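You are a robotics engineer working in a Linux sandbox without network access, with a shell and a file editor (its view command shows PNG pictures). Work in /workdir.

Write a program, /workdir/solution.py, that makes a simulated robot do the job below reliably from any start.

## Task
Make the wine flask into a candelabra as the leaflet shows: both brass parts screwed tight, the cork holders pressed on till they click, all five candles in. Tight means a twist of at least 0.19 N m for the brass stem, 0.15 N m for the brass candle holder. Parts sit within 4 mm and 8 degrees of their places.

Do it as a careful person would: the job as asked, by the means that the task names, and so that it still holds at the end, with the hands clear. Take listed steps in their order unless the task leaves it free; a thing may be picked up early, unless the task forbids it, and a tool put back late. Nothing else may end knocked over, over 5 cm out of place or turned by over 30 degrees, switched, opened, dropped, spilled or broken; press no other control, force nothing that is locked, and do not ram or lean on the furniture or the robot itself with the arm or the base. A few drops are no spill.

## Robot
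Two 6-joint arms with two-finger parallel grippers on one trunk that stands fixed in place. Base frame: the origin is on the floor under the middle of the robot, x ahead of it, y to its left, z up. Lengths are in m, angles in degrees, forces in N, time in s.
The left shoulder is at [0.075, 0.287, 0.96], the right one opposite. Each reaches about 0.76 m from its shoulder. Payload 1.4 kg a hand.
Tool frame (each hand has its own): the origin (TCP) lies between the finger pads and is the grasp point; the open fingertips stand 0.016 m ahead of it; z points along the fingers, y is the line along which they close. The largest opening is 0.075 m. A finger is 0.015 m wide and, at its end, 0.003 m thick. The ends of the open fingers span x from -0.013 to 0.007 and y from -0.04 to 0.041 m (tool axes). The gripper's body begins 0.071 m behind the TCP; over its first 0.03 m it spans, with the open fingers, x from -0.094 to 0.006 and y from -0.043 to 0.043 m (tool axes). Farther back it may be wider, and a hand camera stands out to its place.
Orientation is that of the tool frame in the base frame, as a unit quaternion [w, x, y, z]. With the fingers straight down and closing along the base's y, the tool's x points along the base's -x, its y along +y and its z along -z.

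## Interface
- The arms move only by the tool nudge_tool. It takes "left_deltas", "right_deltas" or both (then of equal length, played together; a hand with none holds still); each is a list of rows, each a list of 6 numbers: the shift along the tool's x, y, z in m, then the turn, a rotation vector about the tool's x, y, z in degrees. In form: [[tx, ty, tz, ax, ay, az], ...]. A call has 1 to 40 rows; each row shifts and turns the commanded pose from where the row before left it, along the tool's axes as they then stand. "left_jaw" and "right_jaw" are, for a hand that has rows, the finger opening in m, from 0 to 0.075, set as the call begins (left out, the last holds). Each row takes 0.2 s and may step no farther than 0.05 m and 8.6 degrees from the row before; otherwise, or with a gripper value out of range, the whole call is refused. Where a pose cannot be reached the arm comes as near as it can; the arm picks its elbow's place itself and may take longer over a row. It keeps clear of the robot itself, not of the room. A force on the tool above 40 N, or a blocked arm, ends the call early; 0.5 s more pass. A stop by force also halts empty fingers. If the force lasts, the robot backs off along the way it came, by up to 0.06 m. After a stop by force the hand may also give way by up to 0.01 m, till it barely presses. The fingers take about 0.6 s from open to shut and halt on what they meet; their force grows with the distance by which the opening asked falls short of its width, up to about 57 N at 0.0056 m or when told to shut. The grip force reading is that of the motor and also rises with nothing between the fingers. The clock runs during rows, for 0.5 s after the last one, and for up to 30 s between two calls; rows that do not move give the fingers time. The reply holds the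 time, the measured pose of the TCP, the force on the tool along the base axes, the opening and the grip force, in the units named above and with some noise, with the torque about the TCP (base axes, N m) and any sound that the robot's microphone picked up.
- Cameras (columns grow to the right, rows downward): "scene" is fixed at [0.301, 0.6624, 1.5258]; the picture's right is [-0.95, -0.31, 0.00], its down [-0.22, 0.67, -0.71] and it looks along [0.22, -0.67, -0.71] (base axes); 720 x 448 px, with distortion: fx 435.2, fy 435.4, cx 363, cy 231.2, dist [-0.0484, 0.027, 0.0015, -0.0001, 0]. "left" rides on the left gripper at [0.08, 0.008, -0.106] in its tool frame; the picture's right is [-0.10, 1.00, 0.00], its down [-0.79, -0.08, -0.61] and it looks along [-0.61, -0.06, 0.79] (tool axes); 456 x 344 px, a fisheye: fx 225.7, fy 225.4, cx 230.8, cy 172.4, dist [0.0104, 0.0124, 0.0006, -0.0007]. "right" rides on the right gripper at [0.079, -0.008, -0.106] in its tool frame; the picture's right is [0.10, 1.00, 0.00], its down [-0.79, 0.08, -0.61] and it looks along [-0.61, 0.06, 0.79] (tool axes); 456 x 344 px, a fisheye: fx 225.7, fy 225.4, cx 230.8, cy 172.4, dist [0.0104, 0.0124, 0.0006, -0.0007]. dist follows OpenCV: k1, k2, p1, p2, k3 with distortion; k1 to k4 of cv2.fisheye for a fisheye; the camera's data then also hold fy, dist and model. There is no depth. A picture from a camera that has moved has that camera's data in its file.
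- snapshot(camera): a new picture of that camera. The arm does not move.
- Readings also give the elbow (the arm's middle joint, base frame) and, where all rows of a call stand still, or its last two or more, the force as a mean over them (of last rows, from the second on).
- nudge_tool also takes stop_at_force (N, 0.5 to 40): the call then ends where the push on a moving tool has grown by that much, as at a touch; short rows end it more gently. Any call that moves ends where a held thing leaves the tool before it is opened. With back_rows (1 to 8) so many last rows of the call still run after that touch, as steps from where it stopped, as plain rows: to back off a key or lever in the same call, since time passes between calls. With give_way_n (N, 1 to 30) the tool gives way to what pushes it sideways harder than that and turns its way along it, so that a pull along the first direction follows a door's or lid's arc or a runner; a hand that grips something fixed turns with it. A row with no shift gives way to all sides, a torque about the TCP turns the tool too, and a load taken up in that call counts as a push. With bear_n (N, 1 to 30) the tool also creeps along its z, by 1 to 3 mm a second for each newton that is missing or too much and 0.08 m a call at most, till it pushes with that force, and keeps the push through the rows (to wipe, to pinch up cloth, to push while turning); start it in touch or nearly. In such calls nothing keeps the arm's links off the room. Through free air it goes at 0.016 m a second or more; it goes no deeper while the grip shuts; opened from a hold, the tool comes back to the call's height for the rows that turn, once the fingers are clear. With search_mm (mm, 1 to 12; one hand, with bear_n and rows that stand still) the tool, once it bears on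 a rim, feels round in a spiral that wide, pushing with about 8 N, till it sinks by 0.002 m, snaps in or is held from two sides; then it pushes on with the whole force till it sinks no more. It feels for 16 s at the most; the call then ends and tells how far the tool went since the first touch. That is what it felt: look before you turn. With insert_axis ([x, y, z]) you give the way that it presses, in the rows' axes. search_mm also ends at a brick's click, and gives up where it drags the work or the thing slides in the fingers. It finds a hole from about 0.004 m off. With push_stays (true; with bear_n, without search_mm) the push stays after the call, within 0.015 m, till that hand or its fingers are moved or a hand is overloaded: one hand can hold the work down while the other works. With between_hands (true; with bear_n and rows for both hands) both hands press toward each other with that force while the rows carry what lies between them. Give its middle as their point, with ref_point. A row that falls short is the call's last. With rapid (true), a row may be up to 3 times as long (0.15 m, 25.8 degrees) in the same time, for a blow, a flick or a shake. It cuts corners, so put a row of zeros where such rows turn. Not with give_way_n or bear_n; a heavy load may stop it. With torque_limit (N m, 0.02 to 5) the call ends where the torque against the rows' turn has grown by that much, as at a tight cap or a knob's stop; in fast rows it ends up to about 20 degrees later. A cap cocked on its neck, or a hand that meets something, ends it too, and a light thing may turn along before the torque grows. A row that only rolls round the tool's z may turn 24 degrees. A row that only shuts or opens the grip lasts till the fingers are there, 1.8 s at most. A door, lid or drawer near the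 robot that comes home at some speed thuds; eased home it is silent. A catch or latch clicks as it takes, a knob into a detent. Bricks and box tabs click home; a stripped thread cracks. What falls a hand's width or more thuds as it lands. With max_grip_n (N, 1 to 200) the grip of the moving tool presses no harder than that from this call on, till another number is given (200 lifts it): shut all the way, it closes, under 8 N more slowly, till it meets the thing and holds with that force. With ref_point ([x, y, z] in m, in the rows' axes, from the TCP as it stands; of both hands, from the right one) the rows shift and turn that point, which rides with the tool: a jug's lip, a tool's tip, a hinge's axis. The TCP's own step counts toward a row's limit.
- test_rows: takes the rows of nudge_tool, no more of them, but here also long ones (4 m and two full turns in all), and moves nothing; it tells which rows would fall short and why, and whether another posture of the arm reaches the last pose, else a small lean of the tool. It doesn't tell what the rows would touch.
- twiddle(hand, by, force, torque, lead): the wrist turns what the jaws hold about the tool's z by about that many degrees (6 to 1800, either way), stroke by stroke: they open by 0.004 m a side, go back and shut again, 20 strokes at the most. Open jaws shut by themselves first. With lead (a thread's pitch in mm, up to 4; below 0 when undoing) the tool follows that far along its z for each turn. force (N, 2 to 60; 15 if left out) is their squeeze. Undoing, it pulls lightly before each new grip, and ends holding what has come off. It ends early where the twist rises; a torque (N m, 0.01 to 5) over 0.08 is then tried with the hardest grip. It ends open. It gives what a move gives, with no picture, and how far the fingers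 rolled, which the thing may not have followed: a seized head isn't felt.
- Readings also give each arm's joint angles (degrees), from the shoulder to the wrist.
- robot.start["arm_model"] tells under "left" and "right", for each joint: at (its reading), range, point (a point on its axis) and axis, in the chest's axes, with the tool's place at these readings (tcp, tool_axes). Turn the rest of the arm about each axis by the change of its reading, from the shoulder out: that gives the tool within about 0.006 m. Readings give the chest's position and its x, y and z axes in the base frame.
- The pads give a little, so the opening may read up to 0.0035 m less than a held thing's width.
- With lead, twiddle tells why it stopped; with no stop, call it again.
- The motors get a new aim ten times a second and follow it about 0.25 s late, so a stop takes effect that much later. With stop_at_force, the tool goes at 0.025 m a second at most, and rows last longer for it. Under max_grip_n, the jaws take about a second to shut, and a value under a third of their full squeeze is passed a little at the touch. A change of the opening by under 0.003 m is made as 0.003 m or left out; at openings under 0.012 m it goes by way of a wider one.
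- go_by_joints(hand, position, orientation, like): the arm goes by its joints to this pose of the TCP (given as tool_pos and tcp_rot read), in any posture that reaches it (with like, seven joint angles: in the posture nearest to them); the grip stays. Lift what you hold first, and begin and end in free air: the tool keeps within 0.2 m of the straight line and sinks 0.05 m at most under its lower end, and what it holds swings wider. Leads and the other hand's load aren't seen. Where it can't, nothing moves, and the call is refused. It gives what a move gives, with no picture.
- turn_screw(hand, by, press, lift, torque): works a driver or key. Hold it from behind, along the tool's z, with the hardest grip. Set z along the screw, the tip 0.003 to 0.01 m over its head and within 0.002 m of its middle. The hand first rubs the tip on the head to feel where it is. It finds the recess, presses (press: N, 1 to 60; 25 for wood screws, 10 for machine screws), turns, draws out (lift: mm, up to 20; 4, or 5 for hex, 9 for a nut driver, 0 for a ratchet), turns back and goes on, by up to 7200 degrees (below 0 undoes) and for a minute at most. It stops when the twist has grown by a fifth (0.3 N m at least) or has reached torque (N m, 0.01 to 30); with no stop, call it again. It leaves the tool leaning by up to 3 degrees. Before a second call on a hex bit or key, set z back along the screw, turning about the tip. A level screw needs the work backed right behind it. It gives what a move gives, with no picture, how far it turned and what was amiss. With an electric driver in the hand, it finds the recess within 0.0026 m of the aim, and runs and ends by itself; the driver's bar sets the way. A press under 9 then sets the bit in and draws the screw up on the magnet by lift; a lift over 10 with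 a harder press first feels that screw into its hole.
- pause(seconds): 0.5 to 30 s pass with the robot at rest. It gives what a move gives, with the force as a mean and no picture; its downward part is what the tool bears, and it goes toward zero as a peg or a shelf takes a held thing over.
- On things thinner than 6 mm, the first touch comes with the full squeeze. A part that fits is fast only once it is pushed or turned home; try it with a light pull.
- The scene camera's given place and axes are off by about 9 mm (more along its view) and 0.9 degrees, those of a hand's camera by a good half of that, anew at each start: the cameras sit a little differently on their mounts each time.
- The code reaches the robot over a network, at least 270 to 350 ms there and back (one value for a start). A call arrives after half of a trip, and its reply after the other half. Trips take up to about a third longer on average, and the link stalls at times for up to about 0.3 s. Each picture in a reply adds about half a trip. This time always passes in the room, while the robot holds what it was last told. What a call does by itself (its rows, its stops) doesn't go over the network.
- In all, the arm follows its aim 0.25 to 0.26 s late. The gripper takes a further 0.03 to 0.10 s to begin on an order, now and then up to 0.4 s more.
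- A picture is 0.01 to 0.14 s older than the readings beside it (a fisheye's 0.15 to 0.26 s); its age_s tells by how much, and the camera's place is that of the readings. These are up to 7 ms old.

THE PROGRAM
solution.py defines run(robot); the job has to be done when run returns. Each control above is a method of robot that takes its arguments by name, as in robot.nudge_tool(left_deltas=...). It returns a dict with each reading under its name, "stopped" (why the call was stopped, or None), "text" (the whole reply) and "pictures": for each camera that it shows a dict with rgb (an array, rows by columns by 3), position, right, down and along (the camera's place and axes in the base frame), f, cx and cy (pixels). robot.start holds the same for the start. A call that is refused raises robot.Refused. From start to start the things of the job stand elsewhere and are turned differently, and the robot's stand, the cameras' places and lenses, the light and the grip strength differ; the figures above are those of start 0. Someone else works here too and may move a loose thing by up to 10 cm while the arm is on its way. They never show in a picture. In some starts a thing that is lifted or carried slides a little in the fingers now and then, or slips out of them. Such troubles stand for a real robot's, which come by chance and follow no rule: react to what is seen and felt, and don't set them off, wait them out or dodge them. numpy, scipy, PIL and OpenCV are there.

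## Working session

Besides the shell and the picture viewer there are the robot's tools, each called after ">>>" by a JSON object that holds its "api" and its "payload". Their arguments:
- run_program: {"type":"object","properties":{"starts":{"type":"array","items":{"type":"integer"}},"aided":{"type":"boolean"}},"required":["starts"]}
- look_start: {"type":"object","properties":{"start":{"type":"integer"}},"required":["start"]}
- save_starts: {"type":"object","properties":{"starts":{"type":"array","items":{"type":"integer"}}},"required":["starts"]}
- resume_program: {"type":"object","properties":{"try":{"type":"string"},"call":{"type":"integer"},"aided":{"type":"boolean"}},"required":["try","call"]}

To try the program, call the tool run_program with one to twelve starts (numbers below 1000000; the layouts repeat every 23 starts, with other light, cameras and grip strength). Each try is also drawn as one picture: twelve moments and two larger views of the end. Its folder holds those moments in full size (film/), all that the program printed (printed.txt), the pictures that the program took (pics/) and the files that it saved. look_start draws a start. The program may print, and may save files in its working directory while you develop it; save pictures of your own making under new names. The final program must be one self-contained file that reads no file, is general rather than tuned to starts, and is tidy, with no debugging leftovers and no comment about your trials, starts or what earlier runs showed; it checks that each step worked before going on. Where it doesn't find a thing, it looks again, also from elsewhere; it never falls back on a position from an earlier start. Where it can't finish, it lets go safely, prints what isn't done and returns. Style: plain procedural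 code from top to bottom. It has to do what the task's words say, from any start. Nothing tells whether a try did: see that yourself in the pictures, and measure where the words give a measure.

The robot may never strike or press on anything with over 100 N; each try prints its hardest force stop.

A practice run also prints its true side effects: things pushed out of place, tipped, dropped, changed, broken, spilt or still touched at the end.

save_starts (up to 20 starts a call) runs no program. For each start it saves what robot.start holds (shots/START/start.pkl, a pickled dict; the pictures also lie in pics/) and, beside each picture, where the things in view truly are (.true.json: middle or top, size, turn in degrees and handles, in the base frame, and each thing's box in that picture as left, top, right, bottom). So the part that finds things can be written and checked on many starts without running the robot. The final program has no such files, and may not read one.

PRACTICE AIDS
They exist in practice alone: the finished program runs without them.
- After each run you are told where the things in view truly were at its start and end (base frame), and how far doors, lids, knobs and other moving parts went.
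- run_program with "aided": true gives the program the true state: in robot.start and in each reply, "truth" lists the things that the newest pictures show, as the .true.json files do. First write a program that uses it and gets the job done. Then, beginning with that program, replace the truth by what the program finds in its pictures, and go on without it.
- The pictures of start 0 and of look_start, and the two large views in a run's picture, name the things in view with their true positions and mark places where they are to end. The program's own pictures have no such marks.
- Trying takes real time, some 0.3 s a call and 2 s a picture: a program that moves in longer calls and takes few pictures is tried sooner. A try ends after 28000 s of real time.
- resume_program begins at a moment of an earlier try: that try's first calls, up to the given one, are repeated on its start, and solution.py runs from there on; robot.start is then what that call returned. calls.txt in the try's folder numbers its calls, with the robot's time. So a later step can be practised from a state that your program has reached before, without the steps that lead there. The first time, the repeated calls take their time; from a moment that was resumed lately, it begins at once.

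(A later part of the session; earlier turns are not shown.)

```bash
cd /workdir && cat src/i_mount.py src/j_job.py
```

```text
# ---------------------------------------------------------------- putting parts on

HOVER = 16
LEAN = 0.08
ON_SEAT = np.array([0.3, 0.3, 0.4, 1, 1, 0])        # how a part may sit off on its seat
SWIVEL = np.array([0.2, 0.2, 0.5, 0.3, 0.3, 5])     # and a wooden arm, which is free to turn there


def seat_pose(kind, base, seat, height=0.0):
    """The pose of a part this high over its seat. The dark arm goes along the table, the pale one across it."""
    R = pose(base)[1] if kind == 'pale' else turn_onto(UP, pose(base)[1][:, 2])
    return spot(base, seat + height * UP), R @ spin(2, 90)


def bring(kind, base, seat, entry):
    """Picks up the handiest part of a kind so that it can go on its seat, if need be after shifting it."""
    for _ in range(5):
        if len(every(kind)) < KIT[kind]:
            search([kind], 12 if len(every(kind)) == len(mounted(kind)) else 2)
        parts = [thing for thing in every(kind) if not thing['mounted']]
        if not parts:
            raise RuntimeError('no %s was found' % NAMES[kind])
        goal = options(kind, *seat_pose(kind, base, seat), entry + HOVER, others(*parts))
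        goal += np.where(grasps(kind)[2] > 2, np.inf, 0)
        plans = [(*best_grasp(kind, picks(thing), goal), thing) for thing in parts]
        cost, hand, grasp, thing = min(plans, key=lambda plan: plan[0])
        if cost < np.inf:
            say('bring', kind, cost)
            fetch(thing, hand, grasp)
            return thing
        shift(min(parts, key=lambda thing: picks(thing).min()), goal, [])
    raise RuntimeError('no way was found to bring the %s' % NAMES[kind])


def inspect(hand, focus):
    """Looks at a point of the candelabra and at the part that is held there. Tells whether both were seen."""
    picture, seen = photograph(hand), False
    for distance, _, thing in sorted((clearance(focus[None], [thing])[0], thing['number'], thing) for thing in mounted(*KIT)):
        if distance < 50:
            fit = track(picture, thing, focus, 0.45, None if seen else 6 * ON_TABLE, mounted('flask')[0])
            say('  see', thing['kind'], hand[0], '%.2f %.0f' % (fit['score'], fit['surprise']), fit['upset'])
            seen |= fit['good']
    return all([check_hold(picture, arm['held']) for arm in ARM.values() if arm['held']]) and seen


def offset(thing, base, seat, height=0.0):
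    """How far a part is from this height over its seat, by what both hands see."""
    if not any([inspect(hand, spot(base, seat + height * UP)) for hand in HANDS]):
        raise RuntimeError('the %s and its seat cannot be seen' % NAMES[thing['kind']])
    return pose(thing)[0] - spot(base, seat + height * UP)


def watch(hand, target, sink):
    """Takes a hand to where its camera sees the other hand's work from the side."""
    cost, _, p, R = viewpoint(hand, target, (5, 25), np.cross(tool(OTHER[hand])[1][:, 1], UP), sink)
    say('  watch', cost, norm(p + R @ ARM[hand]['camera']['p'] - target).round())
    if cost < np.inf:
        travel(hand, p, R)


def line_up(thing, base, seat, entry, symmetry, bias):
    """Brings a held part just over where it goes on, so that the arc of a dip meets that place."""
    hand, off = thing['parent'], offset(thing, base, seat, entry)
    for count in range(7):
        mouth, R = seat_pose(thing['kind'], base, seat, entry)
        arc = jacobian(hand, joints(hand), thing['p'])[:3, 1]
        miss = norm(off - bias - off[2] * arc / arc[2])
        askew = between(pose(thing)[1][:, 2], R[:, 2])
        say('  line', off.round(2), 'miss %.2f askew %.1f' % (miss, askew))
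        if miss < 0.4 + 0.03 * count and askew < 2.5 and 0.8 < off[2] < 8:
            return
        if miss > 5 or askew > 2.5:
            glide(hand, *holding(thing, mouth + (7 if askew < 5 else 12) * UP, R @ symmetry), step=3)
        elif not 1.5 < off[2] < 7:
            dip(hand, thing['p'], off[2] - 4.5)
        trim(hand, thing['p'], mouth + bias, 0.3 if miss < 2 else 0.8, arc)
        off = offset(thing, base, seat, entry)


def enter(thing, base, seat, entry, symmetry):
    """Gets a held part started on its rod, peg or socket. After a miss it aims a hair aside."""
    hand = thing['parent']
    for count in range(6):
        if count % 3 == 0:
            watch(OTHER[hand], spot(base, seat + (entry - 8) * UP), entry + HOVER)
        line_up(thing, base, seat, entry, symmetry, 0.2 * count * level(137.5 * count))
        if not dip(hand, thing['p'], pose(thing)[0][2] - spot(base, seat + (entry - min(entry, 6)) * UP)[2]):
            say('  wiggle', (pose(thing)[0] - spot(base, seat + entry * UP)).round(1))
            wiggle(hand)
        loosen(mounted('flask')[0], 0.4 * ON_TABLE)
        off = offset(thing, base, seat, entry)
        say('  DIP', thing['kind'], count, off.round(1), lag(hand).round(1))
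        if off[2] < -2.5 and norm(off[:2]) < 2.5:
            return
        dip(hand, thing['p'], off[2] - 5)
    raise RuntimeError('the %s does not go on' % NAMES[thing['kind']])


def lower(thing, base, seat, height):
    """Slides a held part, which its rod or socket guides, to this height over its seat."""
    hand = thing['parent']
    p, R = tool(hand)
    drop = pose(thing)[0][2] - spot(base, seat + height * UP)[2]
    if abs(drop) > 7:
        glide(hand, p - drop * pose(base)[1][:, 2], R, step=4, touching=True)
        drop -= p[2] - tool(hand)[0][2]
    if drop > 1.5 and not dip(hand, thing['p'], drop):
        wiggle(hand)


def interlock(pale, dark, seat, symmetry):
    """Turns the pale arm on the rod till it is square to the dark one, and lets their notches take each other."""
    hand = pale['parent']
    lower(pale, dark, seat, 19)
    for count in range(10):
        offset(pale, dark, seat, 14)
        p, R = seat_pose('pale', dark, seat, 19)
        skew = turn_vector(pose(pale)[1] @ (R @ symmetry).T)[2]
        say('  skew', skew, (pose(pale)[0] - p).round(1))
        if abs(skew) < 0.7 + 0.1 * count:
            if not dip(hand, pale['p'], pose(pale)[0][2] - p[2] + 12):
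                wiggle(hand)
            if offset(pale, dark, seat, 14)[2] < -2.5:
                return
            lower(pale, dark, seat, 21)
        glide(hand, *holding(pale, p, R @ symmetry), step=3, touching=True)
    raise RuntimeError('the wooden arms do not lock into each other')


def press(cork, base, seat):
    """Bears down on a held cork holder, harder and harder till it clicks, and steers against any drift.
    The push leans a little toward the flask's foot, so that the flask doesn't tip."""
    hand = cork['parent']
    p, R = tool(hand)
    lean, steer = LEAN * level(heading(mounted('flask')[0]['p'] - p)), 0 * UP
    for push in np.arange(3, 30, 1.5):
        moved = tool(hand)[0] - p
        if norm(moved / [8, 8, 17]) > 1:
            break
        steer = steer - 0.12 * moved * [1, 1, 0]
        ARM[hand]['load'] = steer + push * (lean - UP)
        q = aim(hand, p + moved * UP, R)[0]
        text = play(hand, [q + bearing(hand, q) + FRICTION * [0, 1, 0, 0, 0, 0]], still=2)
        if push % 3 == 0 or 'click' in text: inspect(OTHER[hand], spot(base, seat))
        say('  press', push, (tool(hand)[0] - p).round(1), (pose(cork)[0] - spot(base, seat)).round(1), between(pose(cork)[1][:, 2], UP).round(1), lag(hand).round(1), ARM[hand]['opening'])
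        if 'click' in text:
            break
    ARM[hand]['load'] = 0 * UP
    relax(hand)


def sits(thing, hand):
    """Tells whether a hand's camera shows a part on its seat."""
    picture, seat = photograph(hand), thing['p']
    for other in mounted(*KIT):
        if other is not thing and norm(middle(other) - middle(thing)) < 100 and other['kind'] != 'dark':
            track(picture, other)
    if thing['kind'] in ('dark', 'pale'):
        fit = track(picture, thing, least=0.4, upset=SWIVEL, of=mounted('dark')[0])
    else:
        fit = track(picture, thing, least=0.4, upset=[1, 1, 4, 4, 4, 0])
    say('  ON', thing['kind'], hand[0], '%.2f %.2f %.2f' % (fit['score'], fit['colour'], fit['shown']), fit['upset'], (thing['p'] - seat).round(1), between(thing['R'][:, 2], UP).round(1))
    return fit['good'] and fit['colour'] > 0.15 and norm(thing['p'] - seat) < 3 and between(thing['R'][:, 2], UP) < 7


def is_on(thing):
    """Looks from several sides whether a part is on its seat."""
    for hand, slopes in zip(HANDS * 2, ((10, 30), (10, 30), (30, 60), (30, 60))):
        park(OTHER[hand])
        cost, _, p, R = viewpoint(hand, middle(thing), slopes)
        if cost < np.inf:
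            travel(hand, p, R)
            if sits(thing, hand):
                return True
    return False


def fell_on(kind, base, seat):
    """Tells whether a part that went missing lies on its seat."""
    if kind not in JOB['fallen'] or len(every(kind)) >= KIT[kind]:
        return False
    thing = add(kind, base, seat, pose(base)[1].T @ seat_pose(kind, base, seat)[1], ON_SEAT)
    try:
        thing['mounted'] = is_on(thing)
    finally:
        if not thing['mounted']:
            forget(thing)
    return thing['mounted']


def mount(kind, base, seat, entry):
    """Puts a part on its seat. It meets its rod, peg or socket at the height entry over that seat."""
    if len(every(kind)) < KIT[kind]:
        search([kind], 3)
    if fell_on(kind, base, seat):
        return
    thing = bring(kind, base, seat, entry)
    hand = thing['parent']
    p, R = seat_pose(kind, base, seat)
    symmetry = R.T @ handiest(thing, p, R, entry + HOVER)
    travel(hand, *holding(thing, p + (entry + HOVER) * UP, R @ symmetry))
    enter(thing, base, seat, entry, symmetry)
    if kind == 'pale':
        interlock(thing, base, seat, symmetry)
    if kind == 'cork':
        keep()
        press(thing, base, seat)
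    for _ in range(3):
        lower(thing, base, seat, 0)
        height = offset(thing, base, seat)[2]
        say('  down', (pose(thing)[0] - spot(base, seat)).round(1))
        if height < (8 if kind == 'cork' else 3):
            break
    else:
        raise RuntimeError('the %s does not go down' % NAMES[kind])
    hang(thing, base, ON_SEAT + SWIVEL * (kind == 'dark') / 3)
    R = turn_onto(thing['R'][:, 2], UP) @ thing['R']
    if kind == 'pale':
        R = spin(2, 90 * np.sign(R[1, 0]))
    thing.update(p=seat + max(height, 0) * (kind == 'cork') * UP, R=R, mounted=True)
    let_go(hand, thing, min(entry + HOVER, 35))
    if not any([sits(thing, looking) for looking in HANDS]) and not is_on(thing):
        JOB['fallen'].add(kind)
        lose(thing, 'did not stay on')


# ---------------------------------------------------------------- screwing and pressing

THREADS = {'stem': (184.5, 10), 'holder': (72.5, 24)}       # height when screwed down, and most strokes to get there


def twist(hand):
    """The clockwise torque that the hand exerts, judged by how far the joints trail their commands."""
    q = joints(hand)
    J = jacobian(hand, q, PINCH) * np.repeat([np.degrees(1e-3), 1], 3)[:, None]
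    way = np.linalg.solve(J, [0, 0, 0, 0, 0, -1])
    torques = (lag(hand) - bearing(hand, q) - FRICTION * np.tanh(20 * way)) * STIFFNESS
    likely = np.diag([3, 3, 6, 0.1, 0.1, 1]) ** 2
    noise = np.diag(FRICTION * STIFFNESS * [0.4, 0.6, 0.6, 0.5, 0.2, 0.15]) ** 2
    return -(likely @ J @ np.linalg.solve(J.T @ likely @ J + noise, torques))[5]


def waist(thing):
    return spot(thing, (HOLDS[thing['kind']][1][0] + 1) * UP)


def reach_for(thing):
    """Puts the open fingers over a mounted part, at the start of the widest clockwise stroke that a hand can make."""
    kind, plans = thing['kind'], []
    for hand in HANDS:
        for pitch in (25, 30, 35):
            yaws = heading(middle(thing) - SHOULDER[hand]) + np.arange(55, -51, -5)
            R = attitude(yaws, pitch)
            cost = efforts(hand, kind, waist(thing) - R @ PINCH, R, 20, others(thing))
            R = max(np.split(R, np.flatnonzero(cost > 8)), key=len)[1:]
            plans.append((-len(R), np.median(cost), hand, pitch, R))
    _, _, hand, _, stroke = min(plans)
    if len(stroke) < 5:
        raise RuntimeError('the %s cannot be got at' % NAMES[kind])
    park(OTHER[hand])
    grip(hand, wide(kind))
    travel(hand, waist(thing) - stroke[0] @ PINCH + 20 * UP, stroke[0])
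    inspect(hand, waist(thing))
    return hand, stroke


def wring(thing, hand, stroke, limit):
    """Grips a mounted part and turns it through a stroke, or till the twist passes a limit. Returns the twists.
    The hand bears down meanwhile, so that the thread takes and the flask stays put."""
    flask = mounted('flask')[0]
    loosen(thing, [0.05, 0.05, 0.4, 0.1, 0.1, 0])
    if not inspect(hand, waist(thing)):
        raise RuntimeError('the %s cannot be seen' % NAMES[thing['kind']])
    if norm((spot(hand, PINCH) - waist(thing)) / [4, 4, 2.5]) > 1:
        glide(hand, waist(thing) - stroke[0] @ PINCH, stroke[0], step=4)
    trim(hand, PINCH, waist(thing), 1.8)
    grip(hand, 0)
    if ARM[hand]['opening'] < HOLDS[thing['kind']][0] - 6:
        raise RuntimeError('the %s was not caught' % NAMES[thing['kind']])
    centre, felt = np.r_[waist(thing)[:2], spot(hand, PINCH)[2]], []
    ARM[hand]['load'] = -8 * UP
    for R in np.array_split(stroke, len(stroke) // 6 + 1):
        follow(hand, aim(hand, centre - R @ PINCH, R)[0], touching=True, still=0)
        felt.append(twist(hand))
        if felt[-1] > limit or norm((spot(hand, PINCH) - centre)[:2]) > 12:
            break
    ARM[hand]['load'] = 0 * UP
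    relax(hand)
    drift = (spot(hand, PINCH) - centre) * [1, 1, 0]
    say('  stroke', np.array(felt), thing['p'].round(1), flask['p'].round(1), ARM[hand]['opening'], drift.round(1))
    if norm(drift) > 3:
        flask['p'] += drift
    loosen(flask, (0.3 + 0.4 * norm(drift)) * ON_TABLE)
    grip(hand, wide(thing['kind']))
    return felt


def screw(kind):
    """Turns a brass part clockwise, stroke by stroke, till it is down and takes a twist well over what is asked."""
    thing, (down, most) = mounted(kind)[0], THREADS[kind]
    hand, stroke = reach_for(thing)
    say('screw', kind, hand, len(stroke))
    felt, free, stiff = [], 0.15, 0
    for _ in range(most):
        felt += wring(thing, hand, stroke, free + 0.35)
        free = min(np.median(felt[:12] + [0.15] * 4), 0.3)
        stiff = (stiff + 1) * (felt[-1] > free + 0.35 or min(felt[-3:]) > free + 0.23)
        if stiff and thing['p'][2] < down + min(1.2 * stiff, 3):
            R = tool(hand)[1]
            glide(hand, waist(thing) - R @ PINCH + 20 * UP, R)
            inspect(hand, waist(thing))
            return
        follow(hand, aim(hand, waist(thing) - stroke @ PINCH, stroke)[0][::-1], still=2)
    raise RuntimeError('the %s does not get tight' % NAMES[kind])


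def find_cross():
    """Sees how far the wooden arms have turned along with the screwing."""
    arms = mounted('dark') + mounted('pale')
    for hand in HANDS:
        park(OTHER[hand])
        travel(hand, *viewpoint(hand, middle(arms[0]) + 30 * UP, (30, 60))[2:])
        picture = photograph(hand)
        solids = blockers(hand, *arms)
        spread = np.diag([2, 2, 2, 0.5, 0.5, 2.5]) ** 2
        fits = [[match(picture, arm['form'], pose(arm)[0], spin(2, angle) @ pose(arm)[1], spread, solids) for arm in arms]
                for angle in range(0, 180, 6)]
        scores = [dark['score'] + pale['score'] + 0.1 * (dark['colour'] + pale['colour']) for dark, pale in fits]
        say('cross', np.array(scores))
        loosen(mounted('flask')[0], 2 * ON_TABLE)
        arms[0]['R'] = spin(2, 6 * np.argmax(scores)) @ arms[0]['R']
        loosen(arms[0], 0.6 * SWIVEL)
        take_bearings(picture)
        if not any([track(picture, arm)['good'] for arm in arms]):
            raise RuntimeError('the wooden arms cannot be seen')
        say('  heading', [heading(pose(arm)[1][:, 0]).round(1) for arm in arms])


# ---------------------------------------------------------------- the job

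ROD = 82                                    # height of the rod's end over the stem's rim


def stack(kind, below, height, entry):
    if not mounted(kind):
        mount(kind, mounted(below)[0], height * UP, entry)


def on_peg(kind, height):
    """Puts a part on the farthest peg that lacks one."""
    pegs = [(arm, np.array([x, 0, height])) for arm in mounted('dark', 'pale') for x in (-PEG, PEG)
            if clearance(spot(arm, [x, 0, height])[None], mounted(kind))[0] > 20]
    if pegs:
        mount(kind, *max(pegs, key=lambda peg: spot(*peg)[0]), 26.4 - height)


def empty_sockets():
    return [socket for socket in mounted('cork', 'holder') if not any(thing['parent'] is socket for thing in THINGS)]


def set_candle():
    """Fills the socket that is farthest from the arm which fetches the candles, so that none stands in the way."""
    search(['rack'], 8)
    if not every('rack'):
        raise RuntimeError('the candles were not found')
    shoulder = min(SHOULDER.values(), key=lambda shoulder: norm(shoulder - every('rack')[0]['p']))
    for socket in sorted(empty_sockets(), key=lambda socket: -norm(middle(socket) - shoulder))[:1]:
        mount('white' if socket['kind'] == 'holder' else 'red', socket, 12 * UP, 16)


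def back_off(hand):
    """Lets go of what a hand isn't carrying, and lifts it clear."""
    held = ARM[hand]['held']
    ARM[hand]['load'] = (HOLDS[held['kind']][3] if held else 0) * UP
    relax(hand)
    if not held:
        grip(hand, ARM[hand]['opening'] + 14)
    if gaps(hand, joints(hand)[None], ARM[hand]['opening'])[0] < 15 and not (held and held['kind'] == 'flask'):
        p, R = tool(hand)
        glide(hand, p + 70 * UP, R, step=5, touching=True)
    if held:
        check_hold(photograph(hand), held)


def set_aside(hand):
    """Puts what a hand holds on a free place of the table."""
    thing = ARM[hand]['held']
    if not thing:
        return
    park(OTHER[hand])
    places = [settle('flask', middle(thing), np.eye(3))] if thing['kind'] == 'flask' else free_places(thing, [], 40)
    if not places:
        raise RuntimeError('there is no place for the %s' % NAMES[thing['kind']])
    put_down(thing, *min(places, key=lambda place: turns_of(thing, *place, LIFT)[0].min()))


def clear_hands():
    """Leaves both hands empty and away from the work, as far as that can be done."""
    for action in (back_off, set_aside, park):
        for hand in HANDS:
            try:
                action(hand)
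            except (RuntimeError, JOB['robot'].Refused) as trouble:
                print('While clearing the hands:', trouble)
                say('CLEARING', trouble)


def attempt(action, *arguments):
    """Does a step. When something goes wrong, it clears the hands, looks again and starts the step anew."""
    for count in range(7):
        try:
            for thing in every('flask', 'rack') if count > 1 else ():
                look_at(middle(thing))
            action(*arguments)
            return True
        except (RuntimeError, JOB['robot'].Refused) as trouble:
            print('Trouble:', trouble)
            say('TROUBLE', trouble)
            clear_hands()
            keep()
    return False


STEPS = [('look the table over', survey),
         ('stand the flask within reach', set_flask),
         ('lay out the parts', lay_out),
         ('put the brass stem on', stack, 'stem', 'flask', 189, 12),
         ('screw the brass stem tight', screw, 'stem'),
         ('put the copper pan on', stack, 'pan', 'stem', 22, ROD - 22),
         ('put the dark arm on', stack, 'dark', 'stem', 32.4, ROD - 32.4),
         ('put the pale arm across it', stack, 'pale', 'dark', 0, ROD - 39.4),
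         ('put the bead on', stack, 'bead', 'stem', 46.4, ROD - 46.4),
         ('put the middle drip dish on', stack, 'dish', 'stem', 70.4, ROD - 70.4),
         ('put the brass holder on', stack, 'holder', 'stem', 77, ROD - 77),
         ('screw the brass holder tight', screw, 'holder'),
         ('see where the pegs are', find_cross),
         *[('put a drip dish on a peg', on_peg, 'dish', 14)] * 4,
         *[('press a cork holder onto a peg', on_peg, 'cork', 16)] * 4,
         *[('put a candle in', set_candle)] * 5]


def run(robot):
    if not resume(robot):
        begin_arms(robot)
        begin_scene(robot.start['pictures'])
        JOB['steps'] = list(STEPS)
    steps = JOB['steps']
    while steps and attempt(*steps[0][1:]):
        steps.pop(0)
        say('STEP', steps and steps[0][0])
        keep()
    clear_hands()
    print('Not done: ' + ', '.join(step[0] for step in steps) if steps else 'The candelabra is complete.')
```

```bash
cd /workdir && cat src/a_kin.py src/b_motion.py
```

```text
"""Makes the wine flask into a candelabra. Lengths are in mm, angles in degrees, in the base frame."""
from functools import cache

import cv2
import numpy as np
from scipy.linalg import block_diag
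from scipy.sparse.csgraph import dijkstra
from scipy.spatial import ConvexHull
from scipy.spatial.distance import cdist
from scipy.spatial.transform import Rotation

# ---------------------------------------------------------------- geometry and kinematics

HANDS = ('left', 'right')
SIDE = {'left': -1.0, 'right': 1.0}
OTHER = {'left': 'right', 'right': 'left'}
SHOULDER = {hand: np.array([60.0, -300 * SIDE[hand], 960.0]) for hand in HANDS}
LIMITS = np.array([[-148, 173], [-88, 118], [2, 175], [-88, 88], [2, 178], [-118, 118.0]])
WRIST_TO_TCP = np.array([44.0, 0.0, 166.3])
UP = np.array([0.0, 0.0, 1.0])
TABLE = 740.0
DICE = np.random.default_rng(0)


def norm(v):
    return np.linalg.norm(v, axis=-1)


def unit(v):
    return v / (norm(v)[..., None] + 1e-12)


def wrap(angle, period=360):
    return (angle + period / 2) % period - period / 2


def heading(v):
    return np.degrees(np.arctan2(v[..., 1], v[..., 0]))


def level(angle):
    """The level unit vector with this heading."""
    return spin(2, angle)[..., 0]


def turn(vector):
    return cv2.Rodrigues(np.radians(np.asarray(vector, float)))[0]


def turn_vector(matrix):
    return np.degrees(Rotation.from_matrix(matrix).as_rotvec())


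def between(a, b):
    return np.degrees(np.arctan2(norm(np.cross(a, b)), np.vecdot(a, b)))


def turn_onto(a, b):
    """The shortest turn that takes direction a to direction b."""
    return turn(unit(np.cross(a, b)) * between(a, b))


def spin(axis, angle):
    """Turns about a coordinate axis, for one angle or an array of them."""
    a = np.radians(angle)
    i, j = (axis + 1) % 3, (axis + 2) % 3
    R = np.zeros(np.shape(a) + (3, 3))
    R[..., axis, axis] = 1
    R[..., i, i] = R[..., j, j] = np.cos(a)
    R[..., j, i] = np.sin(a)
    R[..., i, j] = -R[..., j, i]
    return R


def attitude(yaw, pitch, roll=0):
    """Tool axes: at pitch 0 the fingers point down, at 90 they point level toward yaw."""
    return spin(2, yaw) @ spin(1, 180 - pitch) @ spin(2, roll)


def chain(hand, q):
    """Shoulder, elbow, forearm end, wrist and TCP, and the tool's axes, at joint angles q."""
    s = SIDE[hand]
    R = spin(2, s * q[..., 0])
    points = [SHOULDER[hand] + R @ [20.0, 0, 0]]
    for angle, link in ((q[..., 1], [0, 0, 264.0]), (q[..., 2] - 90, [245.0, 0, 60]), (q[..., 3], [74.0, 0, 0])):
        R = R @ spin(1, angle)
        points.append(points[-1] + R @ link)
    R = R @ spin(2, s * (90 - q[..., 4])) @ spin(0, s * q[..., 5]) @ spin(1, 90)
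    return points + [points[-1] + R @ WRIST_TO_TCP], R


def forward(hand, q):
    points, R = chain(hand, q)
    return points[-1], R


def inverse(hand, p, R):
    """Joint angles for a tool pose, and how far they are from a limit (below 0: out of reach)."""
    s = SIDE[hand]
    wrist = p - R @ WRIST_TO_TCP - SHOULDER[hand]
    swing = heading(wrist)
    A = spin(2, -swing) @ R
    aside = np.degrees(np.arcsin(np.clip(A[..., 1, 2], -1, 1)))
    dip = -heading(A[..., ::2, 2])
    roll = heading((spin(2, -aside) @ spin(1, -dip) @ A)[..., 1:, 1])
    span = np.stack([norm(wrist[..., :2]) - 20, wrist[..., 2]], -1) - 74 * level(-dip)[..., :2]
    upper, lower = 264.0, np.hypot(245, 60)
    c = (norm(span) ** 2 - upper ** 2 - lower ** 2) / (2 * upper * lower)
    bend = np.degrees(np.arccos(np.clip(c, -1, 1)))
    shoulder = 90 - heading(span) - heading(lower * level(bend) + [upper, 0, 0])
    elbow = bend + np.degrees(np.arctan2(60, 245))
    q = np.stack([s * swing, shoulder, elbow, dip - shoulder - elbow + 90, 90 - s * aside, s * roll], -1)
    return q, np.minimum(leeway(q), bend - 15 - 100 * np.maximum(c - 1, 0))


def leeway(q):
    return np.minimum(q - LIMITS[:, 0], LIMITS[:, 1] - q).min(-1)


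def nudged(values):
    """The values, then copies with each in turn a hundredth larger."""
    return values[..., None, :] + 0.01 * np.eye(values.shape[-1] + 1)[:, 1:]


def jacobian(hand, q, point=(0, 0, 0)):
    """How a point of the tool shifts, and how the tool turns, for each degree of each joint."""
    p, R = forward(hand, nudged(q))
    p = p + R @ np.asarray(point, float)
    return np.c_[p[1:] - p[0], turn_vector(R[1:] @ R[0].T)].T / 0.01


def gravity(hand, q):
    """About the torque (N m) that the arm's weight puts on each joint."""
    (shoulder, elbow, fore, wrist, _), R = chain(hand, nudged(q))
    mass_height = (0.6 * shoulder + 1.02 * elbow + 0.52 * fore + 1.27 * wrist + R @ [8.0, 0, 59])[..., 2]
    return -9.8e-3 * (mass_height[..., 1:] - mass_height[..., :1]) / np.radians(0.01)


# ---------------------------------------------------------------- the arms

FRICTION = np.array([0.42, 1.35, 0.8, 1.0, 0.75, 0.9])     # how far a moving joint trails its command
BACKLASH = np.array([0.165, 0.03, 0.04, 0.03, 0.03, 0.05])  # how far its reading is ahead of it then
STIFFNESS = np.radians([80, 80, 80, 10, 10, 10])           # N m for each degree of lag
MIDDLE = np.array([0, 20, 90, 40, 90, 0])
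PINCH = np.array([0.0, 0.0, 10.0])                         # the middle of the rounded fingertips, in tool axes
OPEN = 75.0
ARM = {}
JOB = {}


def begin_arms(robot):
    JOB['robot'] = robot
    for hand in HANDS:
        ARM[hand] = dict(errors=np.zeros(29), friction=FRICTION, bias=np.zeros(6), load=0 * UP, held=None)
    take_readings(robot.start)
    for hand in HANDS:
        anchor(hand)


def anchor(hand):
    """Commands the pose that the arm has, so that the program knows where the next rows begin."""
    arm = ARM[hand]
    arm['command'] = np.clip(arm['read'], LIMITS[:, 0] + 1, LIMITS[:, 1] - 1)
    p, R = forward(hand, arm['command'])
    try:
        take_readings(JOB['robot'].go_by_joints(
            hand=hand, position=(p / 1000).tolist(), like=np.insert(arm['command'], 2, 0).tolist(),
            orientation=Rotation.from_matrix(R).as_quat(scalar_first=True).tolist()))
    except JOB['robot'].Refused as refusal:
        say('REFUSED', refusal)
        arm['command'] = arm['read'].copy()


def take_readings(reply):
    """Joins the rounded joint angles and tool pose of a reply into finer joint angles."""
    for hand, arm in ARM.items():
        q = np.delete(np.array(reply[hand + '_joint angles'], float), 2)
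        p, R = forward(hand, q)
        turned = turn_vector(Rotation.from_quat(reply[hand + '_tcp_rot'], scalar_first=True).as_matrix() @ R.T)
        J = jacobian(hand, q)
        miss = np.r_[np.array(reply[hand + '_tool_pos']) * 1000 - p, turned]
        arm['read'] = q + J.T @ np.linalg.solve(J @ J.T + 1.5 * np.eye(6), miss)
        arm['joints'] = arm.get('joints', q).clip(arm['read'] - BACKLASH, arm['read'] + BACKLASH)
        arm['opening'] = reply[hand + '_opening'] * 1000


def lag(hand):
    return ARM[hand]['command'] - ARM[hand]['read']


def joints(hand):
    """The joint readings without the gears' backlash."""
    return ARM[hand]['joints']


def joint_errors(hand, q, errors):
    """Offset, sag under weight, scale error and play of each joint."""
    offset, sag, scale = errors[..., :6], errors[..., 6:12], errors[..., 12:18]
    return offset + sag * gravity(hand, q) + scale * (q - MIDDLE) / 100 + errors[..., 23:]


def true_pose(hand, q, errors):
    """Where the tool is, given the errors of the joints and the shift and lean of the arm's base."""
    p, R = forward(hand, q + joint_errors(hand, q, errors))
    lean = spin(0, errors[..., 21]) @ spin(1, errors[..., 22])
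    return SHOULDER[hand] + errors[..., 18:21] + np.matvec(lean, p - SHOULDER[hand]), lean @ R


def tool(hand):
    return true_pose(hand, joints(hand), ARM[hand]['errors'])


def aim(hand, p, R):
    """The joint readings that put the tool truly at this pose, and their margin."""
    errors = ARM[hand]['errors']
    lean = spin(0, errors[21]) @ spin(1, errors[22])
    q, margin = inverse(hand, SHOULDER[hand] + (p - SHOULDER[hand] - errors[18:21]) @ lean, lean.T @ R)
    q = q - joint_errors(hand, q - errors[:6], errors)
    return q, np.minimum(margin, leeway(q))


def bearing(hand, q):
    """The lag at which the joints rest free of friction: it bears the hand's load and the motors' own bias."""
    return ARM[hand]['bias'] + ARM[hand]['load'] @ np.degrees(jacobian(hand, q, PINCH)[:3]) / 1000 / STIFFNESS


def play(hand, commands, still=1, jaw=None, **options):
    """Sends joint commands as rows of nudge_tool, and returns the text of the replies."""
    arm = ARM[hand]
    path = [arm['command']]
    for q in commands:
        q = np.clip(q, LIMITS[:, 0] + 0.2, LIMITS[:, 1] - 0.2)
        p, R = forward(hand, np.linspace(path[-1], q, 9))
        rows = 8 * max(norm(np.diff(p, axis=0)).max() / 45, norm(turn_vector(R[:-1].mT @ R[1:])).max() / 8)
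        path += list(np.linspace(path[-1], q, int(rows) + 2)[1:])
    path += [path[-1]] * still
    p, R = forward(hand, np.array(path))
    rows = np.c_[np.einsum('nij,ni->nj', R[:-1], np.diff(p, axis=0)) / 1000, turn_vector(R[:-1].mT @ R[1:])]
    if jaw is not None:
        options[hand + '_jaw'] = float(np.clip(jaw, 0, OPEN)) / 1000
    text = ''
    for first in range(0, len(rows), 40):
        reply = JOB['robot'].nudge_tool(**{hand + '_deltas': rows[first:first + 40].round(9).tolist()}, **options)
        take_readings(reply)
        text += reply['text']
        arm['moved'] = True
        arm['command'] = path[min(first + 40, len(rows))]
        if reply['stopped'] or 'short' in reply['text']:
            anchor(hand)
            raise RuntimeError('the %s arm was stopped: %s' % (hand, reply['stopped'] or 'it fell short'))
    return text


def grip(hand, opening, force=200, still=2):
    return play(hand, [], still=still, jaw=opening, max_grip_n=force)


def learn_friction(hand, way, excess):
    """Takes note that joints which went this way trailed their commands by that much more than expected."""
    arm = ARM[hand]
    arm['bias'] = (arm['bias'] + 0.4 * excess * way).clip(-2, 2)
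    arm['friction'] = (arm['friction'] + 0.15 * excess * abs(way)).clip(0.7 * FRICTION, 1.4 * FRICTION)


def follow(hand, path, touching=False, **options):
    """Leads the joints along a path, each command ahead of it by the joint's friction."""
    arm, last = ARM[hand], joints(hand)
    lead = arm['command'] - last - bearing(hand, last)
    run, commands = np.zeros(6), []
    for q in path:
        way = np.sign(q - last) * (abs(q - last) > 0.04)
        lead = np.where(way, way * (arm['friction'] + BACKLASH), lead)
        run = np.where(way * run < 0, 0, run) + (q - last) * abs(way)
        for passed in ([q] if commands else [last, q]):
            commands.append(passed + lead + bearing(hand, passed))
        last = np.where(way, q, last)
    text = play(hand, commands, **options)
    if not touching:
        way = np.sign(run) * (abs(run) > 0.5)
        learn_friction(hand, way, way * (last - joints(hand)).clip(-1, 1))
    return text


def glide(hand, p, R, step=8.0, **options):
    """Moves the tool along a straight line, slower toward its end."""
    p0, R0 = tool(hand)
    swing = turn_vector(R @ R0.T)
    count = int(1.4 * max(norm(p - p0), 4 * norm(swing)) / step) + 2
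    shares = 1 - np.linspace(1, 0, count + 1)[1:] ** 1.5
    return follow(hand, [aim(hand, p0 + s * (p - p0), turn(s * swing) @ R0)[0] for s in shares], **options)


def relax(hand):
    play(hand, [ARM[hand]['read'] + bearing(hand, joints(hand))])


def tap(hand, step):
    """Turns joints by about a small step with a short pulse; a steady push would make them stick and then jump."""
    q, way = joints(hand), np.sign(step)
    rest = ARM[hand]['read'] + bearing(hand, q)
    play(hand, [rest + way * (ARM[hand]['friction'] + 2.2 * np.sqrt(abs(step))), rest + step / 2], still=0)
    learn_friction(hand, way, np.sqrt(abs(step)) - np.sqrt((way * (joints(hand) - q)).clip(0)))


def trim(hand, point, target, tolerance, way=UP):
    """Taps the wrist joints till a point of the tool lies on the line that runs this way through the target."""
    flatten = np.c_[np.eye(2), -way[:2] / way[2]]
    for _ in range(14):
        p, R = tool(hand)
        miss = flatten @ (target - p - R @ point)
        if norm(miss) < tolerance:
            return
        J = flatten @ jacobian(hand, joints(hand), point)[:3, 3:5]
        step = np.linalg.solve(J, miss).clip(-1.2, 1.2)
        tap(hand, np.r_[0, 0, 0, step * (abs(step) * norm(J.T) > 0.6 * tolerance), 0])
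        say('    tap', miss.round(1))


def dip(hand, point, drop):
    """Lowers a point of the tool by the shoulder alone, so that no other joint's friction jerks it aside.
    Where it falls short, it pushes a few newtons harder. Tells whether it got there."""
    q, shoulder = joints(hand), np.eye(6)[1] * np.sign(drop)
    goal = q + shoulder * abs(drop / jacobian(hand, q, point)[2, 1])
    follow(hand, np.linspace(q, goal, int(abs(drop) / 1.5) + 2)[1:], touching=True)
    for _ in range(4):
        short = (goal - joints(hand)) @ shoulder
        if short < 0.25 or lag(hand)[1] > FRICTION[1] + 0.6:
            break
        play(hand, [ARM[hand]['command'] + shoulder * min(short, 0.4)])
    return short < 0.25


def wiggle(hand):
    """Circles the wrist's commands just past its friction, which frees a part that has caught on an edge."""
    circle = level(np.arange(0, 721, 60))[:, :2] * np.r_[np.linspace(0.9, 1.7, 12), 0][:, None]
    return play(hand, ARM[hand]['command'] + FRICTION * np.pad(circle, ((0, 0), (3, 1))))
```

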